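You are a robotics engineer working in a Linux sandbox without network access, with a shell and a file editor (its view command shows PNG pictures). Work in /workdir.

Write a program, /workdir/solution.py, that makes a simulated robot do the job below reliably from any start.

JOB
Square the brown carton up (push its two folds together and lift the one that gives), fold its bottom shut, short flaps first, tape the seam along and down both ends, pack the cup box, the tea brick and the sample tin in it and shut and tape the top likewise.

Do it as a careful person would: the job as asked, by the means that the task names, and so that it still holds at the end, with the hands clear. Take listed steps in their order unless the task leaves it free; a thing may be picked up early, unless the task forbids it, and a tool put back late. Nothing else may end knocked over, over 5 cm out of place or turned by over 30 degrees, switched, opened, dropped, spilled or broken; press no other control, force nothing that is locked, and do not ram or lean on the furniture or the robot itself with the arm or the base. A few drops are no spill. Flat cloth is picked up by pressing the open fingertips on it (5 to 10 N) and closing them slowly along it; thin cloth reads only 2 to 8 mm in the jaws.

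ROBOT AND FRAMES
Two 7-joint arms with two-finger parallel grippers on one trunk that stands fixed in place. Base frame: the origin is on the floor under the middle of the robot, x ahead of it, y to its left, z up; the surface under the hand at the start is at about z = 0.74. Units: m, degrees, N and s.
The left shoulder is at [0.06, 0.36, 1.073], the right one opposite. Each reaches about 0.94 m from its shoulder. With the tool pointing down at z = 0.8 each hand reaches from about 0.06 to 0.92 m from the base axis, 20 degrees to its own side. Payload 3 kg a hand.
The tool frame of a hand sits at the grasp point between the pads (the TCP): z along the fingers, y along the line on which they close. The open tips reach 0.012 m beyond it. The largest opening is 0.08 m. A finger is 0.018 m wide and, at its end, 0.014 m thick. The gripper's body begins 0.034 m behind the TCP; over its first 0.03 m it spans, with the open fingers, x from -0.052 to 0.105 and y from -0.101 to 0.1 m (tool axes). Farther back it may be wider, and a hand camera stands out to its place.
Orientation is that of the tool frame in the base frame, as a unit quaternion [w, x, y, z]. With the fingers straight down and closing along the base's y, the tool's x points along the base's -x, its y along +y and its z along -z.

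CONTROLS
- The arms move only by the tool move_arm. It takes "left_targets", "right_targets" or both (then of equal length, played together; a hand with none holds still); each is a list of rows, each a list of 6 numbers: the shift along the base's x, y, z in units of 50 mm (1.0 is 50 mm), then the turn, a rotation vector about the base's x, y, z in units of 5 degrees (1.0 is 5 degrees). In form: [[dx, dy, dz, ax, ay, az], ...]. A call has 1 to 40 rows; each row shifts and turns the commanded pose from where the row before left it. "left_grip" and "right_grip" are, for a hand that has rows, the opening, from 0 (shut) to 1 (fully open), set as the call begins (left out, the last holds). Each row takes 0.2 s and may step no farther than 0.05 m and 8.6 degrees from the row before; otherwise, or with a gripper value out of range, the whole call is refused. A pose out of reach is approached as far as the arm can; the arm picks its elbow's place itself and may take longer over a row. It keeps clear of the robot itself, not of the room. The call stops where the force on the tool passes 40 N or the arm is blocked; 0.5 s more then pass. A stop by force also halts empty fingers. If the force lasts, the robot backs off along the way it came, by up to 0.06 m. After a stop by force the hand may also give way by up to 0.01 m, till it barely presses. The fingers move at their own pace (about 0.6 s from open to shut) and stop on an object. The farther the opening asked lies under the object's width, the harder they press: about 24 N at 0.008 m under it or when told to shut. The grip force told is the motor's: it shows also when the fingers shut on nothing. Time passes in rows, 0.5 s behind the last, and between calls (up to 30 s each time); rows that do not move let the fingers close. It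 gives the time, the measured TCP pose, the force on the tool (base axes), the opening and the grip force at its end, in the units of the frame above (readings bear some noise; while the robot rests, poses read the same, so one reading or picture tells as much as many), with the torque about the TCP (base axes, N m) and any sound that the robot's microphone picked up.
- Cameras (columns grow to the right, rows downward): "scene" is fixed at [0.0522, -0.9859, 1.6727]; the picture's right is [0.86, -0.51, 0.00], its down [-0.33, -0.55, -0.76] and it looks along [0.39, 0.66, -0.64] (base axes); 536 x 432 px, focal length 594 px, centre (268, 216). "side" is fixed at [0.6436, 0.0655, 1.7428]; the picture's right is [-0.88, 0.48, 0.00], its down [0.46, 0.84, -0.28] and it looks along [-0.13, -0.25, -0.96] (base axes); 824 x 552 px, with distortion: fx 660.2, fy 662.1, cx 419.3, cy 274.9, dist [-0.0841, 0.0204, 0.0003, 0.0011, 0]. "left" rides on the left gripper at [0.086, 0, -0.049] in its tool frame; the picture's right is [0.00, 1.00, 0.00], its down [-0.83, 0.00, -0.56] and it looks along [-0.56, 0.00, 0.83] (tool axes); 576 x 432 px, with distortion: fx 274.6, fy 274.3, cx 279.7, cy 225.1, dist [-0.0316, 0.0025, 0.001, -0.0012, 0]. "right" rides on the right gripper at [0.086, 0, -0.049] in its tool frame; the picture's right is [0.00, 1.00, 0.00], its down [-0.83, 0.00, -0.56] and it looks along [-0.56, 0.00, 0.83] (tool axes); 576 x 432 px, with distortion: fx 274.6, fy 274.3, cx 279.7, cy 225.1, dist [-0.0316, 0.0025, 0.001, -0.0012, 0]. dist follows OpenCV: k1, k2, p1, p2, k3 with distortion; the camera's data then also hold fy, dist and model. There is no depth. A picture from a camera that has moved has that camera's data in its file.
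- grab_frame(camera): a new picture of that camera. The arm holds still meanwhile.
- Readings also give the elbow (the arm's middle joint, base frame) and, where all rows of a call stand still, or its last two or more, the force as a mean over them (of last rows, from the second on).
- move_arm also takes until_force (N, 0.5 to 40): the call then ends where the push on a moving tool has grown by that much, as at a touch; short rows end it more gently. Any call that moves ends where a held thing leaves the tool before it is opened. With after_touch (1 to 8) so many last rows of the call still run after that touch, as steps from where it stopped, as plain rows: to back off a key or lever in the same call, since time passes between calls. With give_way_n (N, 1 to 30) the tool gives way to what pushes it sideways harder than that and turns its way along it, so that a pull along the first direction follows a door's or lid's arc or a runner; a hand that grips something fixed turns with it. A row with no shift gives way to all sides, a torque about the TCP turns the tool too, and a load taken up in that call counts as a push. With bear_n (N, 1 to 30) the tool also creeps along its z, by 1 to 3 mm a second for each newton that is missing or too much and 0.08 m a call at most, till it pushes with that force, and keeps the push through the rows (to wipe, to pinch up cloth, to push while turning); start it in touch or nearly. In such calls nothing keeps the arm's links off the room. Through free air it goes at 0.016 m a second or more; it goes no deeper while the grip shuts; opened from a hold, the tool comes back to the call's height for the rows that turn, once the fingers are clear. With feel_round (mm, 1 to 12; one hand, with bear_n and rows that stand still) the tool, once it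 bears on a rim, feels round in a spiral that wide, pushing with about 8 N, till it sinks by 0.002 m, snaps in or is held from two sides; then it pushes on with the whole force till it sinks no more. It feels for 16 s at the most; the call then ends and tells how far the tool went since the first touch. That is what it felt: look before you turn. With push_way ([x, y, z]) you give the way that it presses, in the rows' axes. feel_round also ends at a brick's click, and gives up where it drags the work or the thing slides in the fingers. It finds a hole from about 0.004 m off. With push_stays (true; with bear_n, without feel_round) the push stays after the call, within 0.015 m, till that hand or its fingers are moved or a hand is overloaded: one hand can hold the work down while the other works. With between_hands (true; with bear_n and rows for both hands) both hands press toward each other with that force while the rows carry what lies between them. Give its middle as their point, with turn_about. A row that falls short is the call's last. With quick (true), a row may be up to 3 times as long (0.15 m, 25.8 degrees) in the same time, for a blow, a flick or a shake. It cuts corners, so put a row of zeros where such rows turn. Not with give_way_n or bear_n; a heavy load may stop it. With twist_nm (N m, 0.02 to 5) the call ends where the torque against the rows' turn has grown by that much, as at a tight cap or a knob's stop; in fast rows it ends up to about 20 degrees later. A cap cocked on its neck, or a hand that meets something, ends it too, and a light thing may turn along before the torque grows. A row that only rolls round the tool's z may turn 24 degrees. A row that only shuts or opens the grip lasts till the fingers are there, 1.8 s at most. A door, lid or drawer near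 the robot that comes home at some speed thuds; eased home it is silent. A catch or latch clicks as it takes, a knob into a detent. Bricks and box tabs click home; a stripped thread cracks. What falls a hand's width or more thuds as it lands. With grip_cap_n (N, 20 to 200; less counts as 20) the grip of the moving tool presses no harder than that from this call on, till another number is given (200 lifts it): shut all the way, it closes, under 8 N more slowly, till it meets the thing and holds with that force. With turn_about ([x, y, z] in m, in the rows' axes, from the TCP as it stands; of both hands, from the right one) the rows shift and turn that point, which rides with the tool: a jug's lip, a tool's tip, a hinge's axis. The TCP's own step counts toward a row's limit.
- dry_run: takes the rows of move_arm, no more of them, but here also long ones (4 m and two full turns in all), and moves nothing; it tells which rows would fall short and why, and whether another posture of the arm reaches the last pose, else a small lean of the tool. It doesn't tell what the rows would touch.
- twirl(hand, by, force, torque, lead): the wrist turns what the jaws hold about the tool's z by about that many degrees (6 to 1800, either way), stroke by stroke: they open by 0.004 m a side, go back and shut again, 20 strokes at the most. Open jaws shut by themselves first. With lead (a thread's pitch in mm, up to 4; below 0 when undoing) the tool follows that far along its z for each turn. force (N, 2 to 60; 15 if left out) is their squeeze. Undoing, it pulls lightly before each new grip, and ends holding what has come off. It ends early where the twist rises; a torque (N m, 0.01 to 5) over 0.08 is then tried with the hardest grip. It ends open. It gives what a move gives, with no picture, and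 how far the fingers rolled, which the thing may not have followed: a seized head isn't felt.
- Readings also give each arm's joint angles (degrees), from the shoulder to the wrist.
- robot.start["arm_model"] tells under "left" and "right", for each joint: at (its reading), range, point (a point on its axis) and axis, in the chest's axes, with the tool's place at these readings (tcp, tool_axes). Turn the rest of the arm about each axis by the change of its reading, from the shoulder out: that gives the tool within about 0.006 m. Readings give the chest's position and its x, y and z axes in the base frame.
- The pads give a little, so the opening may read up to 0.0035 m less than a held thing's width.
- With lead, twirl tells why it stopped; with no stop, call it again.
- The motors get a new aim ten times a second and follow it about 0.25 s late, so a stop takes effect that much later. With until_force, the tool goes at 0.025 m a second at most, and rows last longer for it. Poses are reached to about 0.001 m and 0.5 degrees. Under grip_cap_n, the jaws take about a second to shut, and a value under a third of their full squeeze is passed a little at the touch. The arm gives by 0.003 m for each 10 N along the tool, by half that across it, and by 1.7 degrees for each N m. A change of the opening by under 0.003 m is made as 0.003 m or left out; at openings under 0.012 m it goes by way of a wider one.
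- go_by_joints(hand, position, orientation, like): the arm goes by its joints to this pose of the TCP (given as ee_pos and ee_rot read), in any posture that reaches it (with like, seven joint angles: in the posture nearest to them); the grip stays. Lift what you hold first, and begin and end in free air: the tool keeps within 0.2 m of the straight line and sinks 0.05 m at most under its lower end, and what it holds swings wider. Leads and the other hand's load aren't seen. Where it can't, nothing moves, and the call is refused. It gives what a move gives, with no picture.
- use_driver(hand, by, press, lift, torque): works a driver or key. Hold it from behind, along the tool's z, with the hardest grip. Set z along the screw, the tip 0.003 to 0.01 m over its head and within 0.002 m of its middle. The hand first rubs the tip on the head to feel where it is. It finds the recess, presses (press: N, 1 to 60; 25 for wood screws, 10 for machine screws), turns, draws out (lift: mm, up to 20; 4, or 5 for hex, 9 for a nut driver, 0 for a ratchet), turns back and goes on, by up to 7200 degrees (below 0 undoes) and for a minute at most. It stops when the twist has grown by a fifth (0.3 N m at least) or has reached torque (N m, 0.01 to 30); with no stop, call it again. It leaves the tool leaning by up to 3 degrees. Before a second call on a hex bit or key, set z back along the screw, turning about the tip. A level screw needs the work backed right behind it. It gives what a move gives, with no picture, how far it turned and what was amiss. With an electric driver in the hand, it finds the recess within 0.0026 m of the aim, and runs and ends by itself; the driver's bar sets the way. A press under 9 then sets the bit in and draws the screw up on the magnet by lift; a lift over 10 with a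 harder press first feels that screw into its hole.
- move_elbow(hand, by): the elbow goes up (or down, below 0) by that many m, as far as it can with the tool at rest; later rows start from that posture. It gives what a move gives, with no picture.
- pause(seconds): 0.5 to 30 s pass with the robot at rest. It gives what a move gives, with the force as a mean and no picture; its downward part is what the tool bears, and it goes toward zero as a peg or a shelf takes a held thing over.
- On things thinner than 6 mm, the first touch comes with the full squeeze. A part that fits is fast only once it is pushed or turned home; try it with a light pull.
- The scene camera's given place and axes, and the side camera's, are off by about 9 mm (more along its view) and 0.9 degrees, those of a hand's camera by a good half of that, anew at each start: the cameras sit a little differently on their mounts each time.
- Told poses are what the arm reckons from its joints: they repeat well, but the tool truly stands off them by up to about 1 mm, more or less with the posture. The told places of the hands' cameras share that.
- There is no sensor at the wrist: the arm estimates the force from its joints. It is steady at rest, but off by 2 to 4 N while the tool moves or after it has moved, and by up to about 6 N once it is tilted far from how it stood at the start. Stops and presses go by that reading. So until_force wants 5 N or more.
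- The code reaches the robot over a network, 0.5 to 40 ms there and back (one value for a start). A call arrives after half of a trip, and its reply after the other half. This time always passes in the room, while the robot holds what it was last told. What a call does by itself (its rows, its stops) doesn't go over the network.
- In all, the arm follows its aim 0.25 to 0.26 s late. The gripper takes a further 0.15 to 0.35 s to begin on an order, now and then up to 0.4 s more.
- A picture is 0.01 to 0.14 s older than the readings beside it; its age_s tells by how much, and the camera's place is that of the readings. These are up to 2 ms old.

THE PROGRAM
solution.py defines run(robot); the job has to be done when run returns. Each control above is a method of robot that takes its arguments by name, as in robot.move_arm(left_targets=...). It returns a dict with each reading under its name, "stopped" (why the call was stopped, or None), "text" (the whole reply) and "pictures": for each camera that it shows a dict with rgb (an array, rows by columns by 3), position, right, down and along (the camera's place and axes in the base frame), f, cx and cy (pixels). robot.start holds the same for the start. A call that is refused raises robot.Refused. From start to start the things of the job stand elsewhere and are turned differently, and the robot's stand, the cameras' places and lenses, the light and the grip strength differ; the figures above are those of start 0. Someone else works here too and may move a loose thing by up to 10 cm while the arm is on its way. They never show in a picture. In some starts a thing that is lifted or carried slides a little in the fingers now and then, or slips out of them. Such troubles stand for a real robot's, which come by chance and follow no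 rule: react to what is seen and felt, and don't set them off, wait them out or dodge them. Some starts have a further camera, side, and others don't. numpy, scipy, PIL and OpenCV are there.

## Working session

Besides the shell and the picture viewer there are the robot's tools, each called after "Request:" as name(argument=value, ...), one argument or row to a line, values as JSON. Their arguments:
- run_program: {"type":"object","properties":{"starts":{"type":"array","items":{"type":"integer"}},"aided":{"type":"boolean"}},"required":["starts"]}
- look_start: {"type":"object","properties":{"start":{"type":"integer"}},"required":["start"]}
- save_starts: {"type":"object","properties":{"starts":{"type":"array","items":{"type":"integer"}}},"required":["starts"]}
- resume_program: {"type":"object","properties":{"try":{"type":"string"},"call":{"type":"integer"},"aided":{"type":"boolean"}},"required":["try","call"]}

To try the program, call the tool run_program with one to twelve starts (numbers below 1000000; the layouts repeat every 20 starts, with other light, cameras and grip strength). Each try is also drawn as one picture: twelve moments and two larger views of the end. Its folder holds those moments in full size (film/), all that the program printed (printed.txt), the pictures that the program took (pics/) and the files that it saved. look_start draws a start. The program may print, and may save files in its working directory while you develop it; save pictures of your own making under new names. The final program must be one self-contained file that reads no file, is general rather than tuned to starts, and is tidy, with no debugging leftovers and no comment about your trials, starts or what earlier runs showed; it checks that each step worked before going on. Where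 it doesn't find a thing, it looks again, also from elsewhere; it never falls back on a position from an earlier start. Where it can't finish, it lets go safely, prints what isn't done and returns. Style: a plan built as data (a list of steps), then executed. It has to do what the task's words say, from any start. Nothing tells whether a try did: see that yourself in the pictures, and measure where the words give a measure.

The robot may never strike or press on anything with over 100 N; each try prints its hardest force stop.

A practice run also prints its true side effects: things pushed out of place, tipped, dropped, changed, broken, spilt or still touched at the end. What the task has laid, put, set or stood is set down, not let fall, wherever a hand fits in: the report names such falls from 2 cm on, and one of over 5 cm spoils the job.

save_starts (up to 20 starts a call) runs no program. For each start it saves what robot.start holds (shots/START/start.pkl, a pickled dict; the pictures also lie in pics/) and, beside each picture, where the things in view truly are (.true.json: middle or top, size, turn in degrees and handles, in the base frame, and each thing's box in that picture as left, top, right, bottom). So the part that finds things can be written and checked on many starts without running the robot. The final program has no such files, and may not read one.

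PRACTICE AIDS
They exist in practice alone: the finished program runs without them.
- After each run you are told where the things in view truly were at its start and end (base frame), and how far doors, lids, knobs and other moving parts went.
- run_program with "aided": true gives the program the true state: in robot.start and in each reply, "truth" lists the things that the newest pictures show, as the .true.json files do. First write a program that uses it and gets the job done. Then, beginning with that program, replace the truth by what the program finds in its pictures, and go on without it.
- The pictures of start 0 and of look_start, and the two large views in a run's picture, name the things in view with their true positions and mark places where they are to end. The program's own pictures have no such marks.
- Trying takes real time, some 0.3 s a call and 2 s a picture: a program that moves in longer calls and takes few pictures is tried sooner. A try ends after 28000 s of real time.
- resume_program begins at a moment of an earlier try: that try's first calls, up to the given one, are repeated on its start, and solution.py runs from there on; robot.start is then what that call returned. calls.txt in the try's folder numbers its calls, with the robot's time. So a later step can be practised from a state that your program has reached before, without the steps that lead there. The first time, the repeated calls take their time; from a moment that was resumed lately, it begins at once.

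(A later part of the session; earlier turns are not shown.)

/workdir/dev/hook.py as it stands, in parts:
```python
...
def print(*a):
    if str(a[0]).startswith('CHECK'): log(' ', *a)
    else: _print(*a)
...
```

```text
truly, parts that move: brown carton back bottom flap turns from 90 (shut) to 0 (open) degrees: 0 at the start, -0.1 to 90.4 on the way, 90 at the end; brown carton front bottom flap turns from 90 (shut) to 0 (open) degrees: 0 at the start, 0 to 90.3 on the way, 90 at the end; brown carton left bottom flap turns from 90 (shut) to 0 (open) degrees: 0 at the start, 0 to 150 on the way, 89.7 at the end; brown carton back top flap turns from 90 (shut) to 0 (open) degrees: 0 at the start, -98.3 to 90.3 on the way, 90.3 at the end; brown carton right top flap turns from 90 (shut) to 0 (open) degrees: -0 at the start, -3.6 to 143.5 on the way, 90 at the end; brown carton back wall turns from 90 (shut) to 0 (open) degrees: 178 at the start, 45 to 178 on the way, 92.4 at the end; brown carton left wall turns from 90 (shut) to 0 (open) degrees: 2 at the start, 2 to 135 on the way, 87.6 at the end; brown carton left top flap turns from 90 (shut) to 0 (open) degrees: 0 at the start, -2 to 144 on the way, 90 at the end
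All steps are done.

start 133: the program ran to its end; ended at 700 s after 335 calls; force stops 0; side effects: cup box was let fall 4 cm into its place; sample tin was let fall 4 cm into its place; picture: runs/103_start133/film.png
truly, at the start (base frame, m): brown carton middle [0.484, -0.242, 0.742], turned -135.0 degrees; cup box middle [0.355, 0.09, 0.762], turned 20.0 degrees; brown carton inside top [0.449, -0.207, 0.813], turned -135.0 degrees; tea brick middle [0.525, -0.01, 0.753], turned 78.0 degrees; sample tin middle [0.53, 0.101, 0.762], turned 121.0 degrees; brown carton front top flap middle [0.549, -0.307, 0.742], turned to 0.0 degrees (shut 90.0, open 0.0); brown carton left top flap middle [0.567, -0.283, 0.748], turned to 0.0 degrees (shut 90.0, open 0.0); brown carton back top flap middle [0.45, -0.406, 0.751], turned to 0.0 degrees (shut 90.0, open 0.0); brown carton left wall middle [0.505, -0.221, 0.748], turned to 2.0 degrees (shut 90.0, open 0.0); brown carton back wall middle [0.385, -0.341, 0.751], turned to 178.0 degrees (shut 90.0, open 0.0); brown carton right top flap middle [0.426, -0.424, 0.744], turned to -0.0 degrees (shut 90.0, open 0.0); brown carton right wall middle [0.364, -0.363, 0.744], turned to 2.0 degrees (shut 90.0, open 0.0); brown carton left bottom flap middle [0.444, -0.159, 0.748], turned to 0.0 degrees (shut 90.0, open 0.0); brown carton front bottom flap middle [0.419, -0.178, 0.742], turned to 0.0 degrees (shut 90.0, open 0.0); small caddy middle [0.473, 0.215, 0.765], turned 90.0 degrees; leaflet middle [0.793, -0.426, 0.873], turned -97.0 degrees
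truly, at the end (base frame, m): brown carton middle [0.521, -0.138, 0.797], turned -153.0 degrees; cup box middle [0.517, -0.064, 0.769], turned -153.0 degrees; brown carton inside top [0.488, -0.074, 0.748], turned -153.0 degrees; tea brick middle [0.481, -0.076, 0.801], turned 116.0 degrees; sample tin middle [0.433, -0.102, 0.769], turned -3.0 degrees; brown carton left top flap middle [0.547, -0.044, 0.849], turned to 90.0 degrees (shut 90.0, open 0.0); brown carton right top flap middle [0.429, -0.104, 0.849], turned to 90.0 degrees (shut 90.0, open 0.0); brown carton back top flap middle [0.471, -0.042, 0.853], turned to 90.3 degrees (shut 90.0, open 0.0); brown carton front top flap middle [0.505, -0.106, 0.853], turned to 90.3 degrees (shut 90.0, open 0.0); brown carton left wall middle [0.579, -0.028, 0.797], turned to 89.6 degrees (shut 90.0, open 0.0); brown carton right wall middle [0.397, -0.12, 0.797], turned to 89.6 degrees (shut 90.0, open 0.0); brown carton back wall middle [0.455, -0.01, 0.797], turned to 90.4 degrees (shut 90.0, open 0.0); small caddy middle [0.473, 0.215, 0.765], turned 90.0 degrees; celadon strainer middle [0.555, 0.245, 0.752], turned 90.0 degrees; brown carton left bottom flap middle [0.547, -0.044, 0.745], turned to 89.7 degrees (shut 90.0, open 0.0); leaflet middle [0.804, 0.18, 0.873], turned -90.0 degrees
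truly, parts that move: brown carton front top flap turns from 90 (shut) to 0 (open) degrees: 0 at the start, -99.4 to 90.3 on the way, 90.3 at the end; brown carton left top flap turns from 90 (shut) to 0 (open) degrees: 0 at the start, -1.5 to 144.2 on the way, 90 at the end; brown carton back top flap turns from 90 (shut) to 0 (open) degrees: 0 at the start, -97.6 to 90.3 on the way, 90.3 at the end; brown carton left wall turns from 90 (shut) to 0 (open) degrees: 2 at the start, 2 to 135 on the way, 89.6 at the end; brown carton back wall turns from 90 (shut) to 0 (open) degrees: 178 at the start, 45 to 178 on the way, 90.4 at the end; brown carton right top flap turns from 90 (shut) to 0 (open) degrees: -0 at the start, -3.9 to 143.6 on the way, 90 at the end; brown carton right wall turns from 90 (shut) to 0 (open) degrees: 2 at the start, 2 to 135 on the way, 89.6 at the end; brown carton left bottom flap turns from 90 (shut) to 0 (open) degrees: 0 at the start, 0 to 140.1 on the way, 89.7 at the end
All steps are done.

start 134: the program ran to its end; ended at 780 s after 394 calls; force stops 0; side effects: cup box was let fall 2 cm into its place; sample tin was let fall 4 cm into its place; picture: runs/103_start134/film.png
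truly, at the start (base frame, m): brown carton middle [0.601, -0.07, 0.742], turned -146.0 degrees; cup box middle [0.435, 0.171, 0.762], turned -105.0 degrees; brown carton inside top [0.573, -0.029, 0.813], turned -146.0 degrees; tea brick middle [0.55, 0.175, 0.753], turned -93.0 degrees; sample tin middle [0.643, 0.28, 0.762], turned 3.0 degrees; brown carton left top flap middle [0.675, -0.126, 0.748], turned to 0.0 degrees (shut 90.0, open 0.0); brown carton front top flap middle [0.652, -0.146, 0.742], turned to 0.0 degrees (shut 90.0, open 0.0); leaflet middle [0.877, -0.163, 0.873], turned -91.0 degrees; brown carton back top flap middle [0.535, -0.224, 0.751], turned to 0.0 degrees (shut 90.0, open 0.0); brown carton left wall middle [0.626, -0.054, 0.748], turned to 2.0 degrees (shut 90.0, open 0.0); brown carton right top flap middle [0.508, -0.238, 0.744], turned to -0.0 degrees (shut 90.0, open 0.0); small caddy middle [0.573, 0.365, 0.765], turned 90.0 degrees; brown carton back wall middle [0.485, -0.148, 0.751], turned to 178.0 degrees (shut 90.0, open 0.0); clay lid rest middle [0.42, 0.375, 0.753], turned 90.0 degrees; red tape gun middle [0.601, -0.411, 0.769], turned 10.0 degrees; brown carton right wall middle [0.459, -0.165, 0.744], turned to 2.0 degrees (shut 90.0, open 0.0)
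truly, at the end (base frame, m): brown carton middle [0.525, -0.094, 0.797], turned -153.0 degrees; cup box middle [0.521, -0.02, 0.769], turned 27.0 degrees; brown carton inside top [0.493, -0.03, 0.748], turned -153.0 degrees; tea brick middle [0.486, -0.038, 0.801], turned -63.0 degrees; sample tin middle [0.438, -0.06, 0.769], turned -15.0 degrees; brown carton right top flap middle [0.431, -0.059, 0.849], turned to 90.0 degrees (shut 90.0, open 0.0); brown carton left top flap middle [0.55, -0.002, 0.849], turned to 90.0 degrees (shut 90.0, open 0.0); brown carton back top flap middle [0.472, 0.0, 0.853], turned to 90.3 degrees (shut 90.0, open 0.0); brown carton front top flap middle [0.509, -0.062, 0.853], turned to 90.3 degrees (shut 90.0, open 0.0); brown carton right wall middle [0.4, -0.077, 0.797], turned to 87.8 degrees (shut 90.0, open 0.0); brown carton left wall middle [0.581, 0.015, 0.797], turned to 87.8 degrees (shut 90.0, open 0.0); brown carton back wall middle [0.456, 0.032, 0.797], turned to 92.2 degrees (shut 90.0, open 0.0); brown carton left bottom flap middle [0.55, -0.002, 0.745], turned to 89.7 degrees (shut 90.0, open 0.0); brown carton back bottom flap middle [0.472, 0.0, 0.742], turned to 90.0 degrees (shut 90.0, open 0.0); brown carton front bottom flap middle [0.509, -0.062, 0.742], turned to 90.0 degrees (shut 90.0, open 0.0); small caddy middle [0.573, 0.365, 0.765], turned 90.0 degrees
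truly, parts that move: brown carton left top flap turns from 90 (shut) to 0 (open) degrees: 0 at the start, -1.5 to 143.9 on the way, 90 at the end; brown carton front top flap turns from 90 (shut) to 0 (open) degrees: 0 at the start, -98.9 to 90.4 on the way, 90.3 at the end; brown carton back top flap turns from 90 (shut) to 0 (open) degrees: 0 at the start, -97.2 to 90.3 on the way, 90.3 at the end; brown carton left wall turns from 90 (shut) to 0 (open) degrees: 2 at the start, 2 to 135 on the way, 87.8 at the end; brown carton right top flap turns from 90 (shut) to 0 (open) degrees: -0 at the start, -3.5 to 143.5 on the way, 90 at the end; brown carton back wall turns from 90 (shut) to 0 (open) degrees: 178 at the start, 45 to 178 on the way, 92.2 at the end; brown carton right wall turns from 90 (shut) to 0 (open) degrees: 2 at the start, 2 to 135 on the way, 87.8 at the end; brown carton right bottom flap turns from 90 (shut) to 0 (open) degrees: -0 at the start, -0 to 149.7 on the way, 89.7 at the end
make room for the carton: the cup box slipped out of the fingers
pack the tea brick: the tea brick is not in the fingers
All steps are done.

start 135: the program ran to its end; ended at 1007 s after 481 calls; force stops 0; side effects: none; picture: runs/103_start135/film.png
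truly, at the start (base frame, m): brown carton middle [0.5, 0.002, 0.742], turned -93.0 degrees; cup box middle [0.567, 0.316, 0.762], turned -6.0 degrees; brown carton inside top [0.451, 0.004, 0.813], turned -93.0 degrees; tea brick middle [0.655, 0.188, 0.753], turned 141.0 degrees; sample tin middle [0.442, 0.283, 0.762], turned 162.0 degrees; brown carton left wall middle [0.502, 0.032, 0.748], turned to 2.0 degrees (shut 90.0, open 0.0); brown carton back wall middle [0.492, -0.138, 0.751], turned to 178.0 degrees (shut 90.0, open 0.0); brown carton front bottom flap middle [0.409, 0.007, 0.742], turned to 0.0 degrees (shut 90.0, open 0.0); brown carton left bottom flap middle [0.415, 0.037, 0.748], turned to 0.0 degrees (shut 90.0, open 0.0); brown carton back bottom flap middle [0.401, -0.133, 0.751], turned to 0.0 degrees (shut 90.0, open 0.0); brown carton left top flap middle [0.589, 0.027, 0.748], turned to 0.0 degrees (shut 90.0, open 0.0); brown carton front top flap middle [0.592, -0.004, 0.742], turned to 0.0 degrees (shut 90.0, open 0.0); brown carton right wall middle [0.491, -0.168, 0.744], turned to 2.0 degrees (shut 90.0, open 0.0); brown carton back top flap middle [0.584, -0.143, 0.751], turned to 0.0 degrees (shut 90.0, open 0.0); small caddy middle [0.523, 0.415, 0.765], turned 90.0 degrees; brown carton right bottom flap middle [0.403, -0.163, 0.744], turned to -0.0 degrees (shut 90.0, open 0.0)
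truly, at the end (base frame, m): brown carton middle [0.524, -0.096, 0.797], turned -153.0 degrees; cup box middle [0.458, -0.044, 0.769], turned -152.0 degrees; brown carton inside top [0.491, -0.032, 0.748], turned -153.0 degrees; tea brick middle [0.494, -0.027, 0.801], turned -62.0 degrees; sample tin middle [0.541, -0.003, 0.769], turned -81.0 degrees; brown carton left top flap middle [0.548, -0.004, 0.849], turned to 90.0 degrees (shut 90.0, open 0.0); brown carton right top flap middle [0.429, -0.062, 0.849], turned to 90.0 degrees (shut 90.0, open 0.0); brown carton back top flap middle [0.469, -0.002, 0.853], turned to 90.3 degrees (shut 90.0, open 0.0); brown carton front top flap middle [0.507, -0.064, 0.853], turned to 90.3 degrees (shut 90.0, open 0.0); brown carton left wall middle [0.579, 0.014, 0.797], turned to 87.5 degrees (shut 90.0, open 0.0); brown carton right wall middle [0.398, -0.08, 0.797], turned to 87.5 degrees (shut 90.0, open 0.0); brown carton back wall middle [0.453, 0.029, 0.797], turned to 92.5 degrees (shut 90.0, open 0.0); brown carton left bottom flap middle [0.548, -0.004, 0.745], turned to 89.7 degrees (shut 90.0, open 0.0); brown carton back bottom flap middle [0.469, -0.002, 0.742], turned to 90.0 degrees (shut 90.0, open 0.0); brown carton front bottom flap middle [0.507, -0.064, 0.742], turned to 90.0 degrees (shut 90.0, open 0.0); red tape gun middle [0.577, -0.36, 0.769], turned 0.0 degrees
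truly, parts that move: brown carton left wall turns from 90 (shut) to 0 (open) degrees: 2 at the start, 2 to 135 on the way, 87.5 at the end; brown carton back wall turns from 90 (shut) to 0 (open) degrees: 178 at the start, 45 to 178 on the way, 92.5 at the end; brown carton front bottom flap turns from 90 (shut) to 0 (open) degrees: 0 at the start, -0.2 to 90.4 on the way, 90 at the end; brown carton left bottom flap turns from 90 (shut) to 0 (open) degrees: 0 at the start, 0 to 149.7 on the way, 89.7 at the end; brown carton back bottom flap turns from 90 (shut) to 0 (open) degrees: 0 at the start, -0.2 to 90.4 on the way, 90 at the end; brown carton left top flap turns from 90 (shut) to 0 (open) degrees: 0 at the start, -4.3 to 143.6 on the way, 90 at the end; brown carton front top flap turns from 90 (shut) to 0 (open) degrees: 0 at the start, -98.2 to 90.3 on the way, 90.3 at the end; brown carton right wall turns from 90 (shut) to 0 (open) degrees: 2 at the start, 2 to 135 on the way, 87.5 at the end
tape the bottom: the tape gun slipped out of the fingers
All steps are done.

start 136: the program ran to its end; ended at 718 s after 345 calls; force stops 0; side effects: cup box was let fall 3 cm into its place; sample tin was let fall 4 cm into its place; picture: runs/103_start136/film.png
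truly, at the start (base frame, m): brown carton middle [0.52, -0.174, 0.742], turned -98.0 degrees; cup box middle [0.353, 0.086, 0.762], turned -70.0 degrees; brown carton inside top [0.471, -0.167, 0.813], turned -98.0 degrees; tea brick middle [0.613, 0.021, 0.753], turned 73.0 degrees; sample tin middle [0.452, 0.018, 0.762], turned 172.0 degrees; brown carton right top flap middle [0.584, -0.354, 0.744], turned to -0.0 degrees (shut 90.0, open 0.0); red tape gun middle [0.45, -0.528, 0.769], turned 14.0 degrees; brown carton back top flap middle [0.592, -0.324, 0.751], turned to 0.0 degrees (shut 90.0, open 0.0); brown carton right wall middle [0.497, -0.342, 0.744], turned to 2.0 degrees (shut 90.0, open 0.0); leaflet middle [0.769, -0.379, 0.873], turned -95.0 degrees; brown carton back wall middle [0.501, -0.312, 0.751], turned to 178.0 degrees (shut 90.0, open 0.0); small caddy middle [0.473, 0.265, 0.765], turned 90.0 degrees; brown carton left bottom flap middle [0.437, -0.132, 0.748], turned to 0.0 degrees (shut 90.0, open 0.0); brown carton left wall middle [0.524, -0.144, 0.748], turned to 2.0 degrees (shut 90.0, open 0.0); brown carton right bottom flap middle [0.411, -0.33, 0.744], turned to -0.0 degrees (shut 90.0, open 0.0); brown carton back bottom flap middle [0.411, -0.3, 0.751], turned to 0.0 degrees (shut 90.0, open 0.0)
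truly, at the end (base frame, m): brown carton middle [0.524, -0.096, 0.797], turned -153.0 degrees; cup box middle [0.516, -0.024, 0.769], turned 26.0 degrees; brown carton inside top [0.492, -0.032, 0.748], turned -153.0 degrees; tea brick middle [0.486, -0.034, 0.802], turned -63.0 degrees; sample tin middle [0.443, -0.065, 0.769], turned 111.0 degrees; brown carton left top flap middle [0.549, -0.005, 0.849], turned to 90.0 degrees (shut 90.0, open 0.0); brown carton right top flap middle [0.43, -0.062, 0.849], turned to 90.0 degrees (shut 90.0, open 0.0); brown carton back top flap middle [0.471, -0.002, 0.853], turned to 90.3 degrees (shut 90.0, open 0.0); brown carton front top flap middle [0.508, -0.064, 0.853], turned to 90.3 degrees (shut 90.0, open 0.0); brown carton left wall middle [0.58, 0.013, 0.797], turned to 87.5 degrees (shut 90.0, open 0.0); brown carton right wall middle [0.398, -0.079, 0.797], turned to 87.5 degrees (shut 90.0, open 0.0); brown carton back wall middle [0.454, 0.03, 0.797], turned to 92.5 degrees (shut 90.0, open 0.0); small caddy middle [0.473, 0.265, 0.765], turned 90.0 degrees; celadon strainer middle [0.555, 0.295, 0.752], turned 90.0 degrees; brown carton left bottom flap middle [0.549, -0.005, 0.745], turned to 89.7 degrees (shut 90.0, open 0.0); leaflet middle [0.804, 0.23, 0.873], turned -90.0 degrees
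truly, parts that move: brown carton right top flap turns from 90 (shut) to 0 (open) degrees: -0 at the start, -4.8 to 143.5 on the way, 90 at the end; brown carton back top flap turns from 90 (shut) to 0 (open) degrees: 0 at the start, -97.1 to 90.3 on the way, 90.3 at the end; brown carton right wall turns from 90 (shut) to 0 (open) degrees: 2 at the start, 2 to 135 on the way, 87.5 at the end; brown carton back wall turns from 90 (shut) to 0 (open) degrees: 178 at the start, 45 to 178 on the way, 92.5 at the end; brown carton left bottom flap turns from 90 (shut) to 0 (open) degrees: 0 at the start, 0 to 150 on the way, 89.7 at the end; brown carton left wall turns from 90 (shut) to 0 (open) degrees: 2 at the start, 2 to 135 on the way, 87.5 at the end; brown carton right bottom flap turns from 90 (shut) to 0 (open) degrees: -0 at the start, -0 to 150.1 on the way, 89.7 at the end; brown carton back bottom flap turns from 90 (shut) to 0 (open) degrees: 0 at the start, -0.7 to 90.4 on the way, 90 at the end
All steps are done.

start 137: the program ran to its end; ended at 753 s after 368 calls; force stops 0; side effects: sample tin was let fall 4 cm into its place; picture: runs/103_start137/film.png
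truly, at the start (base frame, m): brown carton middle [0.519, -0.177, 0.742], turned -64.0 degrees; cup box middle [0.431, 0.084, 0.762], turned 130.0 degrees; brown carton inside top [0.475, -0.199, 0.813], turned -64.0 degrees; tea brick middle [0.554, 0.016, 0.753], turned -135.0 degrees; sample tin middle [0.579, 0.175, 0.762], turned 173.0 degrees; small caddy middle [0.523, 0.265, 0.765], turned 90.0 degrees; celadon strainer middle [0.605, 0.295, 0.752], turned 90.0 degrees; caddy stopper middle [0.523, 0.34, 0.751], turned 90.0 degrees; brown carton back bottom flap middle [0.499, -0.343, 0.751], turned to 0.0 degrees (shut 90.0, open 0.0); celadon cup middle [0.445, 0.32, 0.755], turned 90.0 degrees; celadon pitcher middle [0.605, 0.39, 0.766], turned -90.0 degrees; brown carton front bottom flap middle [0.437, -0.217, 0.742], turned to 0.0 degrees (shut 90.0, open 0.0); brown carton left bottom flap middle [0.427, -0.188, 0.748], turned to 0.0 degrees (shut 90.0, open 0.0); bamboo scoop middle [0.673, 0.34, 0.747], turned -90.0 degrees; brown carton right bottom flap middle [0.516, -0.368, 0.744], turned to -0.0 degrees (shut 90.0, open 0.0); brown carton back wall middle [0.581, -0.302, 0.751], turned to 178.0 degrees (shut 90.0, open 0.0)
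truly, at the end (base frame, m): brown carton middle [0.525, -0.095, 0.797], turned -153.0 degrees; cup box middle [0.516, -0.023, 0.769], turned -153.0 degrees; brown carton inside top [0.492, -0.031, 0.748], turned -153.0 degrees; tea brick middle [0.484, -0.035, 0.802], turned 118.0 degrees; sample tin middle [0.437, -0.063, 0.769], turned 159.0 degrees; brown carton left top flap middle [0.549, -0.003, 0.849], turned to 90.0 degrees (shut 90.0, open 0.0); brown carton right top flap middle [0.43, -0.061, 0.849], turned to 90.0 degrees (shut 90.0, open 0.0); brown carton back top flap middle [0.471, -0.001, 0.853], turned to 90.3 degrees (shut 90.0, open 0.0); brown carton front top flap middle [0.509, -0.063, 0.853], turned to 90.3 degrees (shut 90.0, open 0.0); brown carton left wall middle [0.58, 0.015, 0.797], turned to 87.5 degrees (shut 90.0, open 0.0); brown carton right wall middle [0.399, -0.078, 0.797], turned to 87.5 degrees (shut 90.0, open 0.0); brown carton back wall middle [0.455, 0.031, 0.797], turned to 92.5 degrees (shut 90.0, open 0.0); small caddy middle [0.523, 0.265, 0.765], turned 90.0 degrees; celadon strainer middle [0.605, 0.295, 0.752], turned 90.0 degrees; brown carton left bottom flap middle [0.549, -0.003, 0.745], turned to 89.7 degrees (shut 90.0, open 0.0); brown carton back bottom flap middle [0.471, -0.001, 0.742], turned to 90.0 degrees (shut 90.0, open 0.0)
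truly, parts that move: brown carton back bottom flap turns from 90 (shut) to 0 (open) degrees: 0 at the start, -0.6 to 90.3 on the way, 90 at the end; brown carton front bottom flap turns from 90 (shut) to 0 (open) degrees: 0 at the start, 0 to 90.4 on the way, 90 at the end; brown carton left bottom flap turns from 90 (shut) to 0 (open) degrees: 0 at the start, 0 to 149.1 on the way, 89.7 at the end; brown carton right bottom flap turns from 90 (shut) to 0 (open) degrees: -0 at the start, -0 to 149.8 on the way, 89.7 at the end; brown carton back wall turns from 90 (shut) to 0 (open) degrees: 178 at the start, 45 to 178 on the way, 92.5 at the end; brown carton left wall turns from 90 (shut) to 0 (open) degrees: 2 at the start, 2 to 135 on the way, 87.5 at the end; brown carton back top flap turns from 90 (shut) to 0 (open) degrees: 0 at the start, -97.2 to 90.3 on the way, 90.3 at the end; brown carton left top flap turns from 90 (shut) to 0 (open) degrees: 0 at the start, -1 to 144 on the way, 90 at the end
tape the bottom: the tape gun slipped out of the fingers
All steps are done.

start 138: the program ran to its end; ended at 695 s after 334 calls; force stops 0; side effects: cup box was let fall 4 cm into its place; sample tin was let fall 4 cm into its place; picture: runs/103_start138/film.png
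truly, at the start (base frame, m): brown carton middle [0.468, -0.164, 0.742], turned -106.0 degrees; cup box middle [0.339, 0.02, 0.762], turned -39.0 degrees; brown carton inside top [0.42, -0.151, 0.813], turned -106.0 degrees; tea brick middle [0.48, 0.138, 0.753], turned 42.0 degrees; sample tin middle [0.621, 0.142, 0.762], turned 28.0 degrees; brown carton back wall middle [0.43, -0.299, 0.751], turned to 178.0 degrees (shut 90.0, open 0.0); brown carton right wall middle [0.422, -0.328, 0.744], turned to 2.0 degrees (shut 90.0, open 0.0); brown carton back top flap middle [0.518, -0.324, 0.751], turned to 0.0 degrees (shut 90.0, open 0.0); brown carton right top flap middle [0.506, -0.351, 0.744], turned to -0.0 degrees (shut 90.0, open 0.0); brown carton back bottom flap middle [0.342, -0.274, 0.751], turned to 0.0 degrees (shut 90.0, open 0.0); brown carton right bottom flap middle [0.338, -0.304, 0.744], turned to -0.0 degrees (shut 90.0, open 0.0); brown carton front top flap middle [0.556, -0.189, 0.742], turned to 0.0 degrees (shut 90.0, open 0.0); brown carton left wall middle [0.476, -0.135, 0.748], turned to 2.0 degrees (shut 90.0, open 0.0); brown carton left top flap middle [0.56, -0.159, 0.748], turned to 0.0 degrees (shut 90.0, open 0.0); brown carton front bottom flap middle [0.38, -0.139, 0.742], turned to 0.0 degrees (shut 90.0, open 0.0); brown carton left bottom flap middle [0.392, -0.111, 0.748], turned to 0.0 degrees (shut 90.0, open 0.0)
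truly, at the end (base frame, m): brown carton middle [0.476, -0.095, 0.797], turned -153.0 degrees; cup box middle [0.47, -0.021, 0.769], turned 27.0 degrees; brown carton inside top [0.443, -0.031, 0.748], turned -153.0 degrees; tea brick middle [0.433, -0.033, 0.801], turned 118.0 degrees; sample tin middle [0.385, -0.06, 0.769], turned -35.0 degrees; brown carton left top flap middle [0.5, -0.003, 0.849], turned to 90.0 degrees (shut 90.0, open 0.0); brown carton right top flap middle [0.381, -0.061, 0.849], turned to 90.0 degrees (shut 90.0, open 0.0); brown carton back top flap middle [0.422, -0.001, 0.853], turned to 90.3 degrees (shut 90.0, open 0.0); brown carton front top flap middle [0.46, -0.063, 0.853], turned to 90.3 degrees (shut 90.0, open 0.0); brown carton left wall middle [0.531, 0.014, 0.797], turned to 87.5 degrees (shut 90.0, open 0.0); brown carton right wall middle [0.35, -0.078, 0.797], turned to 87.5 degrees (shut 90.0, open 0.0); brown carton back wall middle [0.405, 0.031, 0.797], turned to 92.5 degrees (shut 90.0, open 0.0); small caddy middle [0.473, 0.265, 0.765], turned 90.0 degrees; brown carton left bottom flap middle [0.5, -0.003, 0.745], turned to 89.7 degrees (shut 90.0, open 0.0); celadon strainer middle [0.555, 0.295, 0.752], turned 90.0 degrees; brown carton back bottom flap middle [0.422, -0.001, 0.742], turned to 90.0 degrees (shut 90.0, open 0.0)
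truly, parts that move: brown carton back wall turns from 90 (shut) to 0 (open) degrees: 178 at the start, 45 to 178 on the way, 92.5 at the end; brown carton right wall turns from 90 (shut) to 0 (open) degrees: 2 at the start, 2 to 135 on the way, 87.5 at the end; brown carton back top flap turns from 90 (shut) to 0 (open) degrees: 0 at the start, -98.3 to 90.3 on the way, 90.3 at the end; brown carton right top flap turns from 90 (shut) to 0 (open) degrees: -0 at the start, -4.4 to 143.5 on the way, 90 at the end; brown carton back bottom flap turns from 90 (shut) to 0 (open) degrees: 0 at the start, -0.1 to 90.3 on the way, 90 at the end; brown carton right bottom flap turns from 90 (shut) to 0 (open) degrees: -0 at the start, -0 to 150.1 on the way, 89.7 at the end; brown carton front top flap turns from 90 (shut) to 0 (open) degrees: 0 at the start, -98.6 to 90.3 on the way, 90.3 at the end; brown carton left wall turns from 90 (shut) to 0 (open) degrees: 2 at the start, 2 to 135 on the way, 87.5 at the end
All steps are done.

start 139: the program ran to its end; ended at 972 s after 483 calls; force stops 1, the hardest at 40 N; side effects: cup box was let fall 3 cm into its place; sample tin was let fall 3 cm into its place; picture: runs/103_start139/film.png
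truly, at the start (base frame, m): brown carton middle [0.523, -0.061, 0.742], turned -117.0 degrees; cup box middle [0.414, 0.185, 0.762], turned 170.0 degrees; brown carton inside top [0.478, -0.039, 0.813], turned -117.0 degrees; tea brick middle [0.332, 0.087, 0.753], turned -7.0 degrees; sample tin middle [0.326, -0.005, 0.762], turned -34.0 degrees; leaflet middle [0.773, -0.254, 0.873], turned -88.0 degrees; brown carton back top flap middle [0.541, -0.227, 0.751], turned to 0.0 degrees (shut 90.0, open 0.0); brown carton right top flap middle [0.524, -0.252, 0.744], turned to -0.0 degrees (shut 90.0, open 0.0); red tape gun middle [0.458, -0.409, 0.769], turned -5.0 degrees; small caddy middle [0.473, 0.365, 0.765], turned 90.0 degrees; brown carton back wall middle [0.459, -0.186, 0.751], turned to 178.0 degrees (shut 90.0, open 0.0); brown carton right wall middle [0.446, -0.213, 0.744], turned to 2.0 degrees (shut 90.0, open 0.0); celadon strainer middle [0.555, 0.395, 0.752], turned 90.0 degrees; celadon cup middle [0.395, 0.42, 0.755], turned 90.0 degrees; clay lid rest middle [0.32, 0.375, 0.753], turned 90.0 degrees; caddy stopper middle [0.473, 0.44, 0.751], turned 90.0 degrees
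truly, at the end (base frame, m): brown carton middle [0.511, -0.096, 0.797], turned -153.0 degrees; cup box middle [0.502, -0.023, 0.769], turned -152.0 degrees; brown carton inside top [0.479, -0.032, 0.748], turned -153.0 degrees; tea brick middle [0.47, -0.034, 0.802], turned -62.0 degrees; sample tin middle [0.427, -0.063, 0.769], turned -52.0 degrees; brown carton left top flap middle [0.536, -0.004, 0.849], turned to 90.0 degrees (shut 90.0, open 0.0); brown carton right top flap middle [0.417, -0.062, 0.849], turned to 90.0 degrees (shut 90.0, open 0.0); brown carton back top flap middle [0.457, -0.002, 0.853], turned to 90.3 degrees (shut 90.0, open 0.0); brown carton front top flap middle [0.495, -0.064, 0.853], turned to 90.3 degrees (shut 90.0, open 0.0); brown carton left wall middle [0.567, 0.014, 0.797], turned to 87.7 degrees (shut 90.0, open 0.0); brown carton right wall middle [0.386, -0.079, 0.797], turned to 87.7 degrees (shut 90.0, open 0.0); brown carton back wall middle [0.441, 0.03, 0.797], turned to 92.3 degrees (shut 90.0, open 0.0); brown carton left bottom flap middle [0.536, -0.004, 0.745], turned to 89.7 degrees (shut 90.0, open 0.0); brown carton back bottom flap middle [0.457, -0.002, 0.742], turned to 90.0 degrees (shut 90.0, open 0.0); brown carton front bottom flap middle [0.495, -0.064, 0.742], turned to 90.0 degrees (shut 90.0, open 0.0); red tape gun middle [0.461, -0.409, 0.769], turned -4.0 degrees
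truly, parts that move: brown carton back top flap turns from 90 (shut) to 0 (open) degrees: 0 at the start, -99.6 to 90.4 on the way, 90.3 at the end; brown carton right top flap turns from 90 (shut) to 0 (open) degrees: -0 at the start, -4.3 to 143.6 on the way, 90 at the end; brown carton back wall turns from 90 (shut) to 0 (open) degrees: 178 at the start, 45 to 178 on the way, 92.3 at the end; brown carton right wall turns from 90 (shut) to 0 (open) degrees: 2 at the start, 2 to 135 on the way, 87.7 at the end; brown carton back bottom flap turns from 90 (shut) to 0 (open) degrees: 0 at the start, -0.6 to 90.4 on the way, 90 at the end; brown carton right bottom flap turns from 90 (shut) to 0 (open) degrees: -0 at the start, -0 to 149.6 on the way, 89.7 at the end; brown carton left bottom flap turns from 90 (shut) to 0 (open) degrees: 0 at the start, 0 to 149.3 on the way, 89.7 at the end; brown carton front bottom flap turns from 90 (shut) to 0 (open) degrees: 0 at the start, -0.1 to 90.4 on the way, 90 at the end
open its top wide: stopped in row 10 (right hand): the force on the tool passed its limit at 40 N (the readings are from after the stop); the commanded pose is now the measured one
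pack the cup box: the cup box slipped out of the fingers
pack the tea brick: the tea brick slipped out of the fingers
tape the top: the tape gun has shifted in the fingers
All steps are done.
```

```bash
cd /workdir && cat dev/tapesheet.py; python3 dev/tapesheet.py 103 130 134 && cp /tmp/tapes.png /tmp/tapesA.png; python3 dev/tapesheet.py 103 135 139 && cp /tmp/tapes.png /tmp/tapesB.png; for s in 130 131 139; do echo == $s; grep -n -i -E 'stop|limit' runs/103_start$s/calls.txt | cut -c1-260; done
```

```text
"""Tape-check pictures of a batch: python3 dev/tapesheet.py RUN first last -> /tmp/tapes.png"""
import sys,glob,json,cv2,numpy as np,os
run=sys.argv[1]; dirs=sorted(glob.glob(f'/workdir/runs/{run}_start*'))[int(sys.argv[2]):int(sys.argv[3])]
rows=[]
for d in dirs:
    got={'bottom':{}, 'top':{}}
    for f in sorted(glob.glob(d+'/pics/*_left.json')+glob.glob(d+'/pics/*_right.json')):
        j=json.load(open(f)); z=j['position'][2]; a=j['along'][2]
        if abs(a+0.549)<0.02:
            face='bottom' if abs(z-1.114)<0.012 else 'top' if abs(z-1.045)<0.012 else None
            if face: got[face][f.split('_')[-1][:-5]]=f[:-5]+'.png'
    row=[]
    for face in ('bottom','top'):
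        for hand in ('left','right'):
            im=cv2.imread(got[face][hand])
            im=cv2.rotate(im,cv2.ROTATE_180)[60:340,150:440]
            im=cv2.resize(im,(290,280))
            cv2.putText(im,f"{d.split('start')[1]} {face} {'far' if hand=='left' else 'near'}",(4,16),0,0.55,(0,255,255),2)
            row.append(im)
    rows.append(np.hstack(row))
cv2.imwrite('/tmp/tapes.png',np.vstack(rows))
== 130
== 131
== 139
Traceback (most recent call last):
  File "/workdir/dev/tapesheet.py", line 21, in <module>
    cv2.imwrite('/tmp/tapes.png',np.vstack(rows))
                                 ~~~~~~~~~^^^^^^
    return _nx.concatenate(arrs, 0, dtype=dtype, casting=casting)
           ~~~~~~~~~~~~~~~^^^^^^^^^^^^^^^^^^^^^^^^^^^^^^^^^^^^^^^
ValueError: need at least one array to concatenate
Traceback (most recent call last):
  File "/workdir/dev/tapesheet.py", line 21, in <module>
    cv2.imwrite('/tmp/tapes.png',np.vstack(rows))
                                 ~~~~~~~~~^^^^^^
ValueError: need at least one array to concatenate
```

View /tmp/tapesA.png

```text
The path /tmp/tapesA.png does not exist. Please provide a valid path.
```

View /tmp/tapesB.png

```text
The path /tmp/tapesB.png does not exist. Please provide a valid path.
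```

```bash
cd /workdir && python3 dev/tapesheet.py 103 0 5 && cp /tmp/tapes.png /tmp/tapesA.png; python3 dev/tapesheet.py 103 5 10 && cp /tmp/tapes.png /tmp/tapesB.png; ls runs/103_start130; head -5 runs/103_start130/calls.txt | cut -c1-200; cat lg.sh
```

```text
calls.txt
film
film.png
pics
printed.txt
solution.py
1 2.8 s move_arm
2 2.8 s grab_frame
3 2.8 s grab_frame
4 4.5 s move_arm
5 4.5 s grab_frame
#!/bin/bash
# lg.sh RUN [STEP [q]] : overview, or the details of one step
f=$(ls -d /workdir/runs/$1* | tail -1)/log.txt
if [ -z "$2" ]; then grep -E "^STEP|SEE|FAILED|MOVED (cup box|tea brick|sample tin)|^END|Error|CHECK" $f | sed 's/np.float64//g; s/array//g; s/ cpu.*//; s/[][()]//g; s/^STEP \([0-9]*\) .* call/S\1/; s/ tilt 0//' | tr -s ' ' | cut -c1-110 | awk '/^S[0-9]/{printf "\n%s",$0;next}{printf " |%s",$0}END{print ""}'
else awk -v s="$2" '/^STEP/{c=($2==s)} c' $f | sed "s/np.float64//g; s/array//g; s/move //; $([ -z "$3" ] && echo 's/ q\[[^]]*\]//g')" | grep -v " pic " | grep -vE "MOVED (celadon|leaflet|low|small|bamboo|caddy|red)" | tr -s ' ' | cut -c1-170; fi
```

View /tmp/tapesA.png

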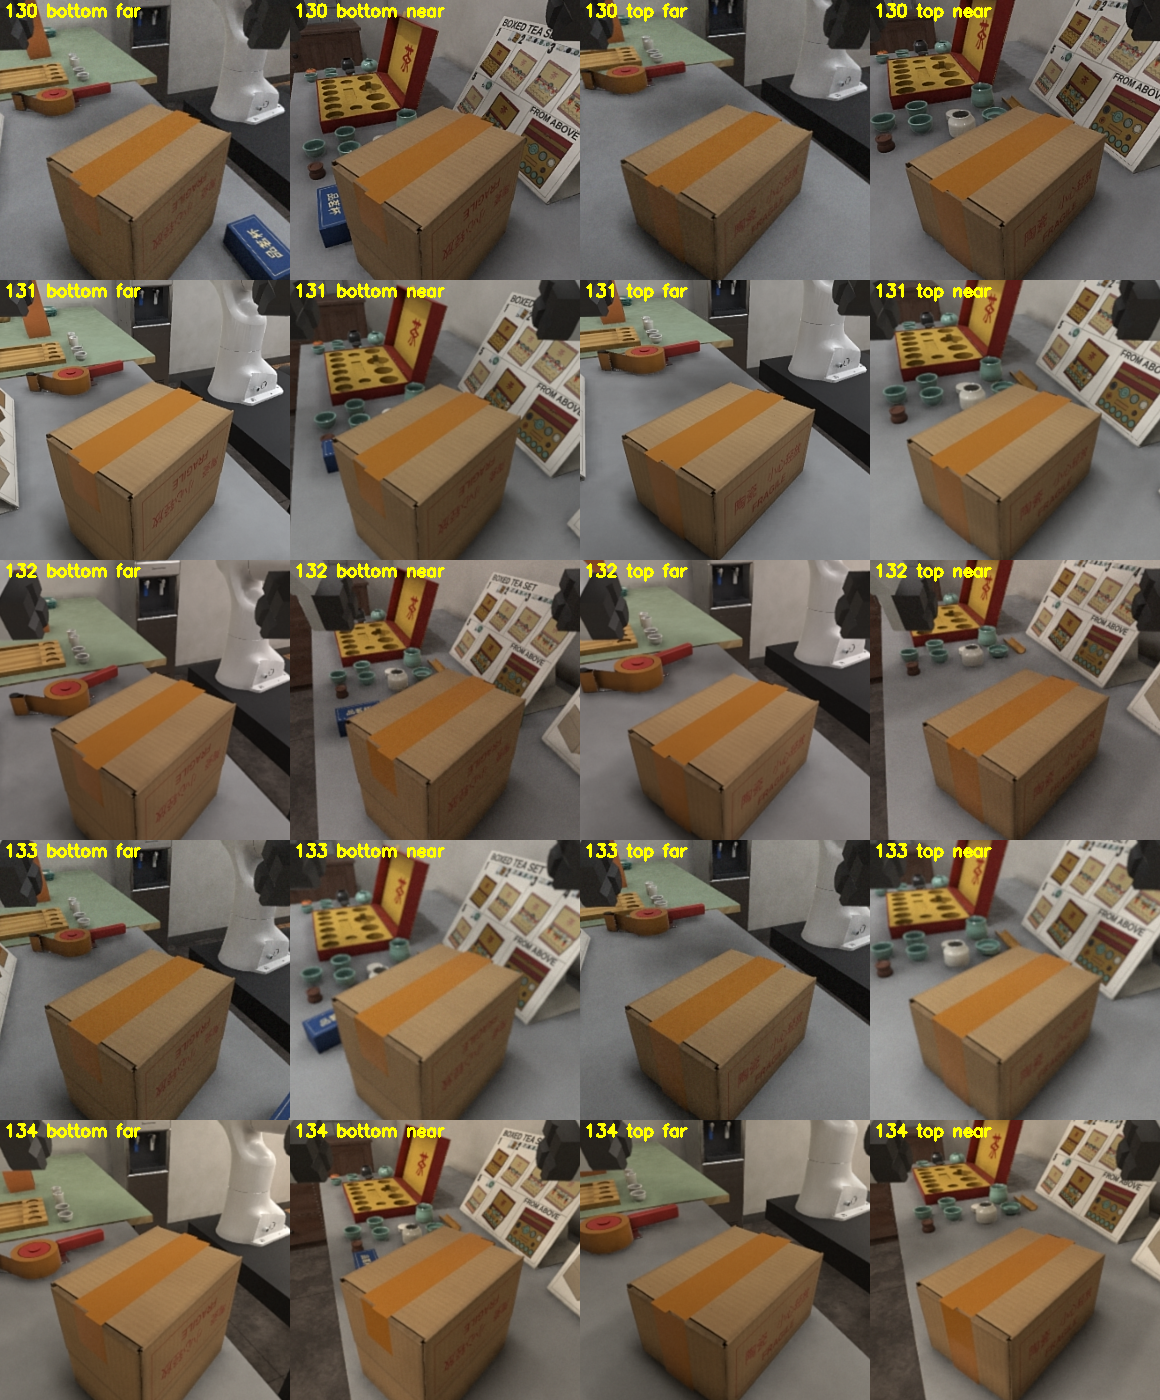

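View /tmp/tapesB.png

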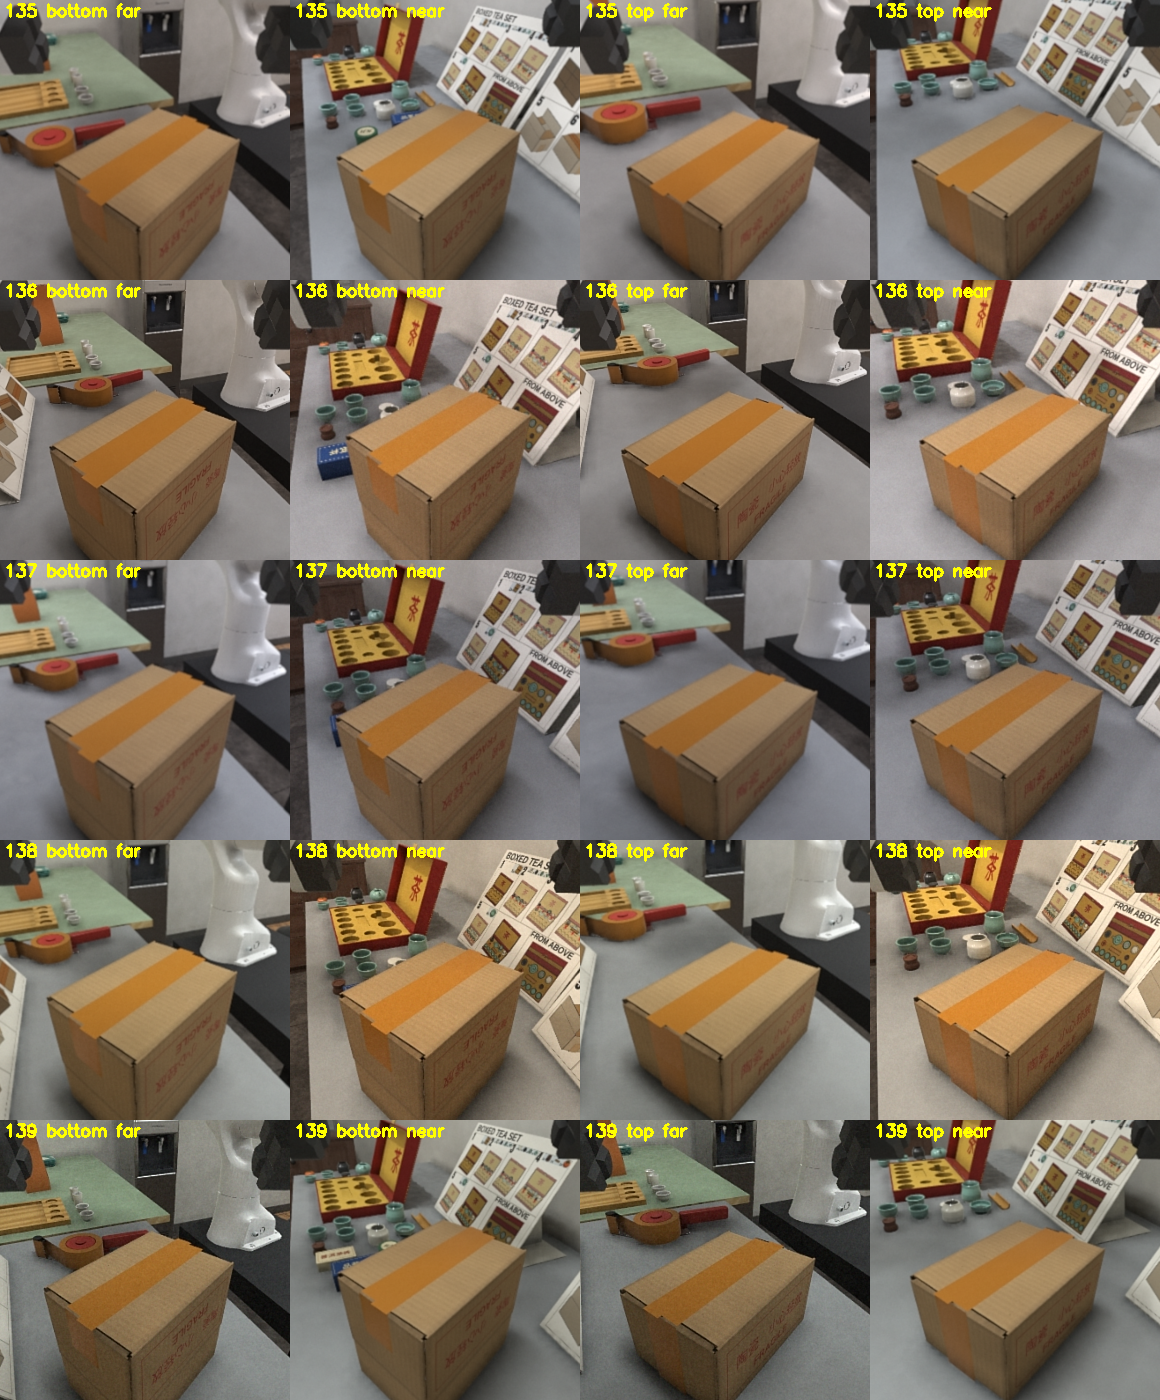

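```bash
cd /workdir && cp solution.py final_103.py && python3 - <<'E'
import re
for s in (130,131,132,133,136,138):
    L=[l.split() for l in open(f'runs/103_start{s}/calls.txt')]
    names=[l[3] for l in L]; t=[float(l[1]) for l in L]
    # the first long pause is the 10 s hold in square_up
    k=next(i for i in range(1,len(L)) if names[i]=='pause' and t[i]-t[i-1]>9)
    j=max(i for i in range(k) if names[i]=='grab_frame')
    print(s,'moves between last picture and the hold in square_up:',k-j-1,[round(t[i]-t[i-1],1) for i in range(j+1,k)])
E
```

```text
130 moves between last picture and the hold in square_up: 31 [3.9, 1.3, 2.1, 1.1, 2.2, 1.2, 0.9, 1.1, 0.9, 1.3, 1.3, 2.7, 2.2, 1.3, 1.8, 1.1, 1.3, 1.3, 1.3, 1.3, 1.1, 1.3, 2.2, 3.2, 1.4, 1.3, 1.3, 1.3, 1.3, 1.3, 1.3]
131 moves between last picture and the hold in square_up: 31 [3.2, 1.3, 2.2, 1.1, 2.3, 1.2, 0.9, 1.1, 0.9, 1.3, 1.3, 2.7, 2.3, 1.0, 1.8, 1.1, 1.3, 1.3, 1.3, 1.3, 1.1, 1.3, 2.1, 3.2, 1.3, 1.3, 1.3, 1.3, 1.3, 1.4, 1.2]
132 moves between last picture and the hold in square_up: 30 [3.3, 1.3, 1.5, 1.9, 2.4, 1.1, 0.9, 1.1, 0.9, 1.3, 1.3, 2.8, 2.1, 1.7, 1.1, 1.3, 1.3, 1.3, 1.3, 1.1, 1.3, 2.2, 2.6, 1.3, 1.3, 1.3, 1.4, 1.3, 1.3, 1.3]
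133 moves between last picture and the hold in square_up: 30 [3.2, 1.3, 1.9, 1.1, 2.2, 1.1, 0.9, 1.1, 0.9, 1.4, 1.3, 2.7, 2.2, 1.7, 1.1, 1.3, 1.3, 1.3, 1.3, 1.1, 1.4, 2.1, 3.2, 1.3, 1.3, 1.4, 1.3, 1.3, 1.3, 1.3]
136 moves between last picture and the hold in square_up: 30 [3.1, 1.3, 2.0, 1.1, 2.3, 1.1, 1.0, 1.0, 1.0, 1.3, 1.3, 2.7, 2.1, 1.7, 1.1, 1.3, 1.3, 1.3, 1.3, 1.1, 1.3, 2.1, 3.2, 1.3, 1.4, 1.3, 1.3, 1.3, 1.3, 1.3]
138 moves between last picture and the hold in square_up: 30 [3.1, 1.4, 1.9, 1.1, 2.1, 1.1, 0.9, 1.2, 0.9, 1.3, 1.3, 2.7, 2.2, 1.7, 1.1, 1.3, 1.3, 1.3, 1.4, 1.1, 1.3, 2.1, 2.7, 1.3, 1.3, 1.3, 1.3, 1.4, 1.3, 1.3]
```

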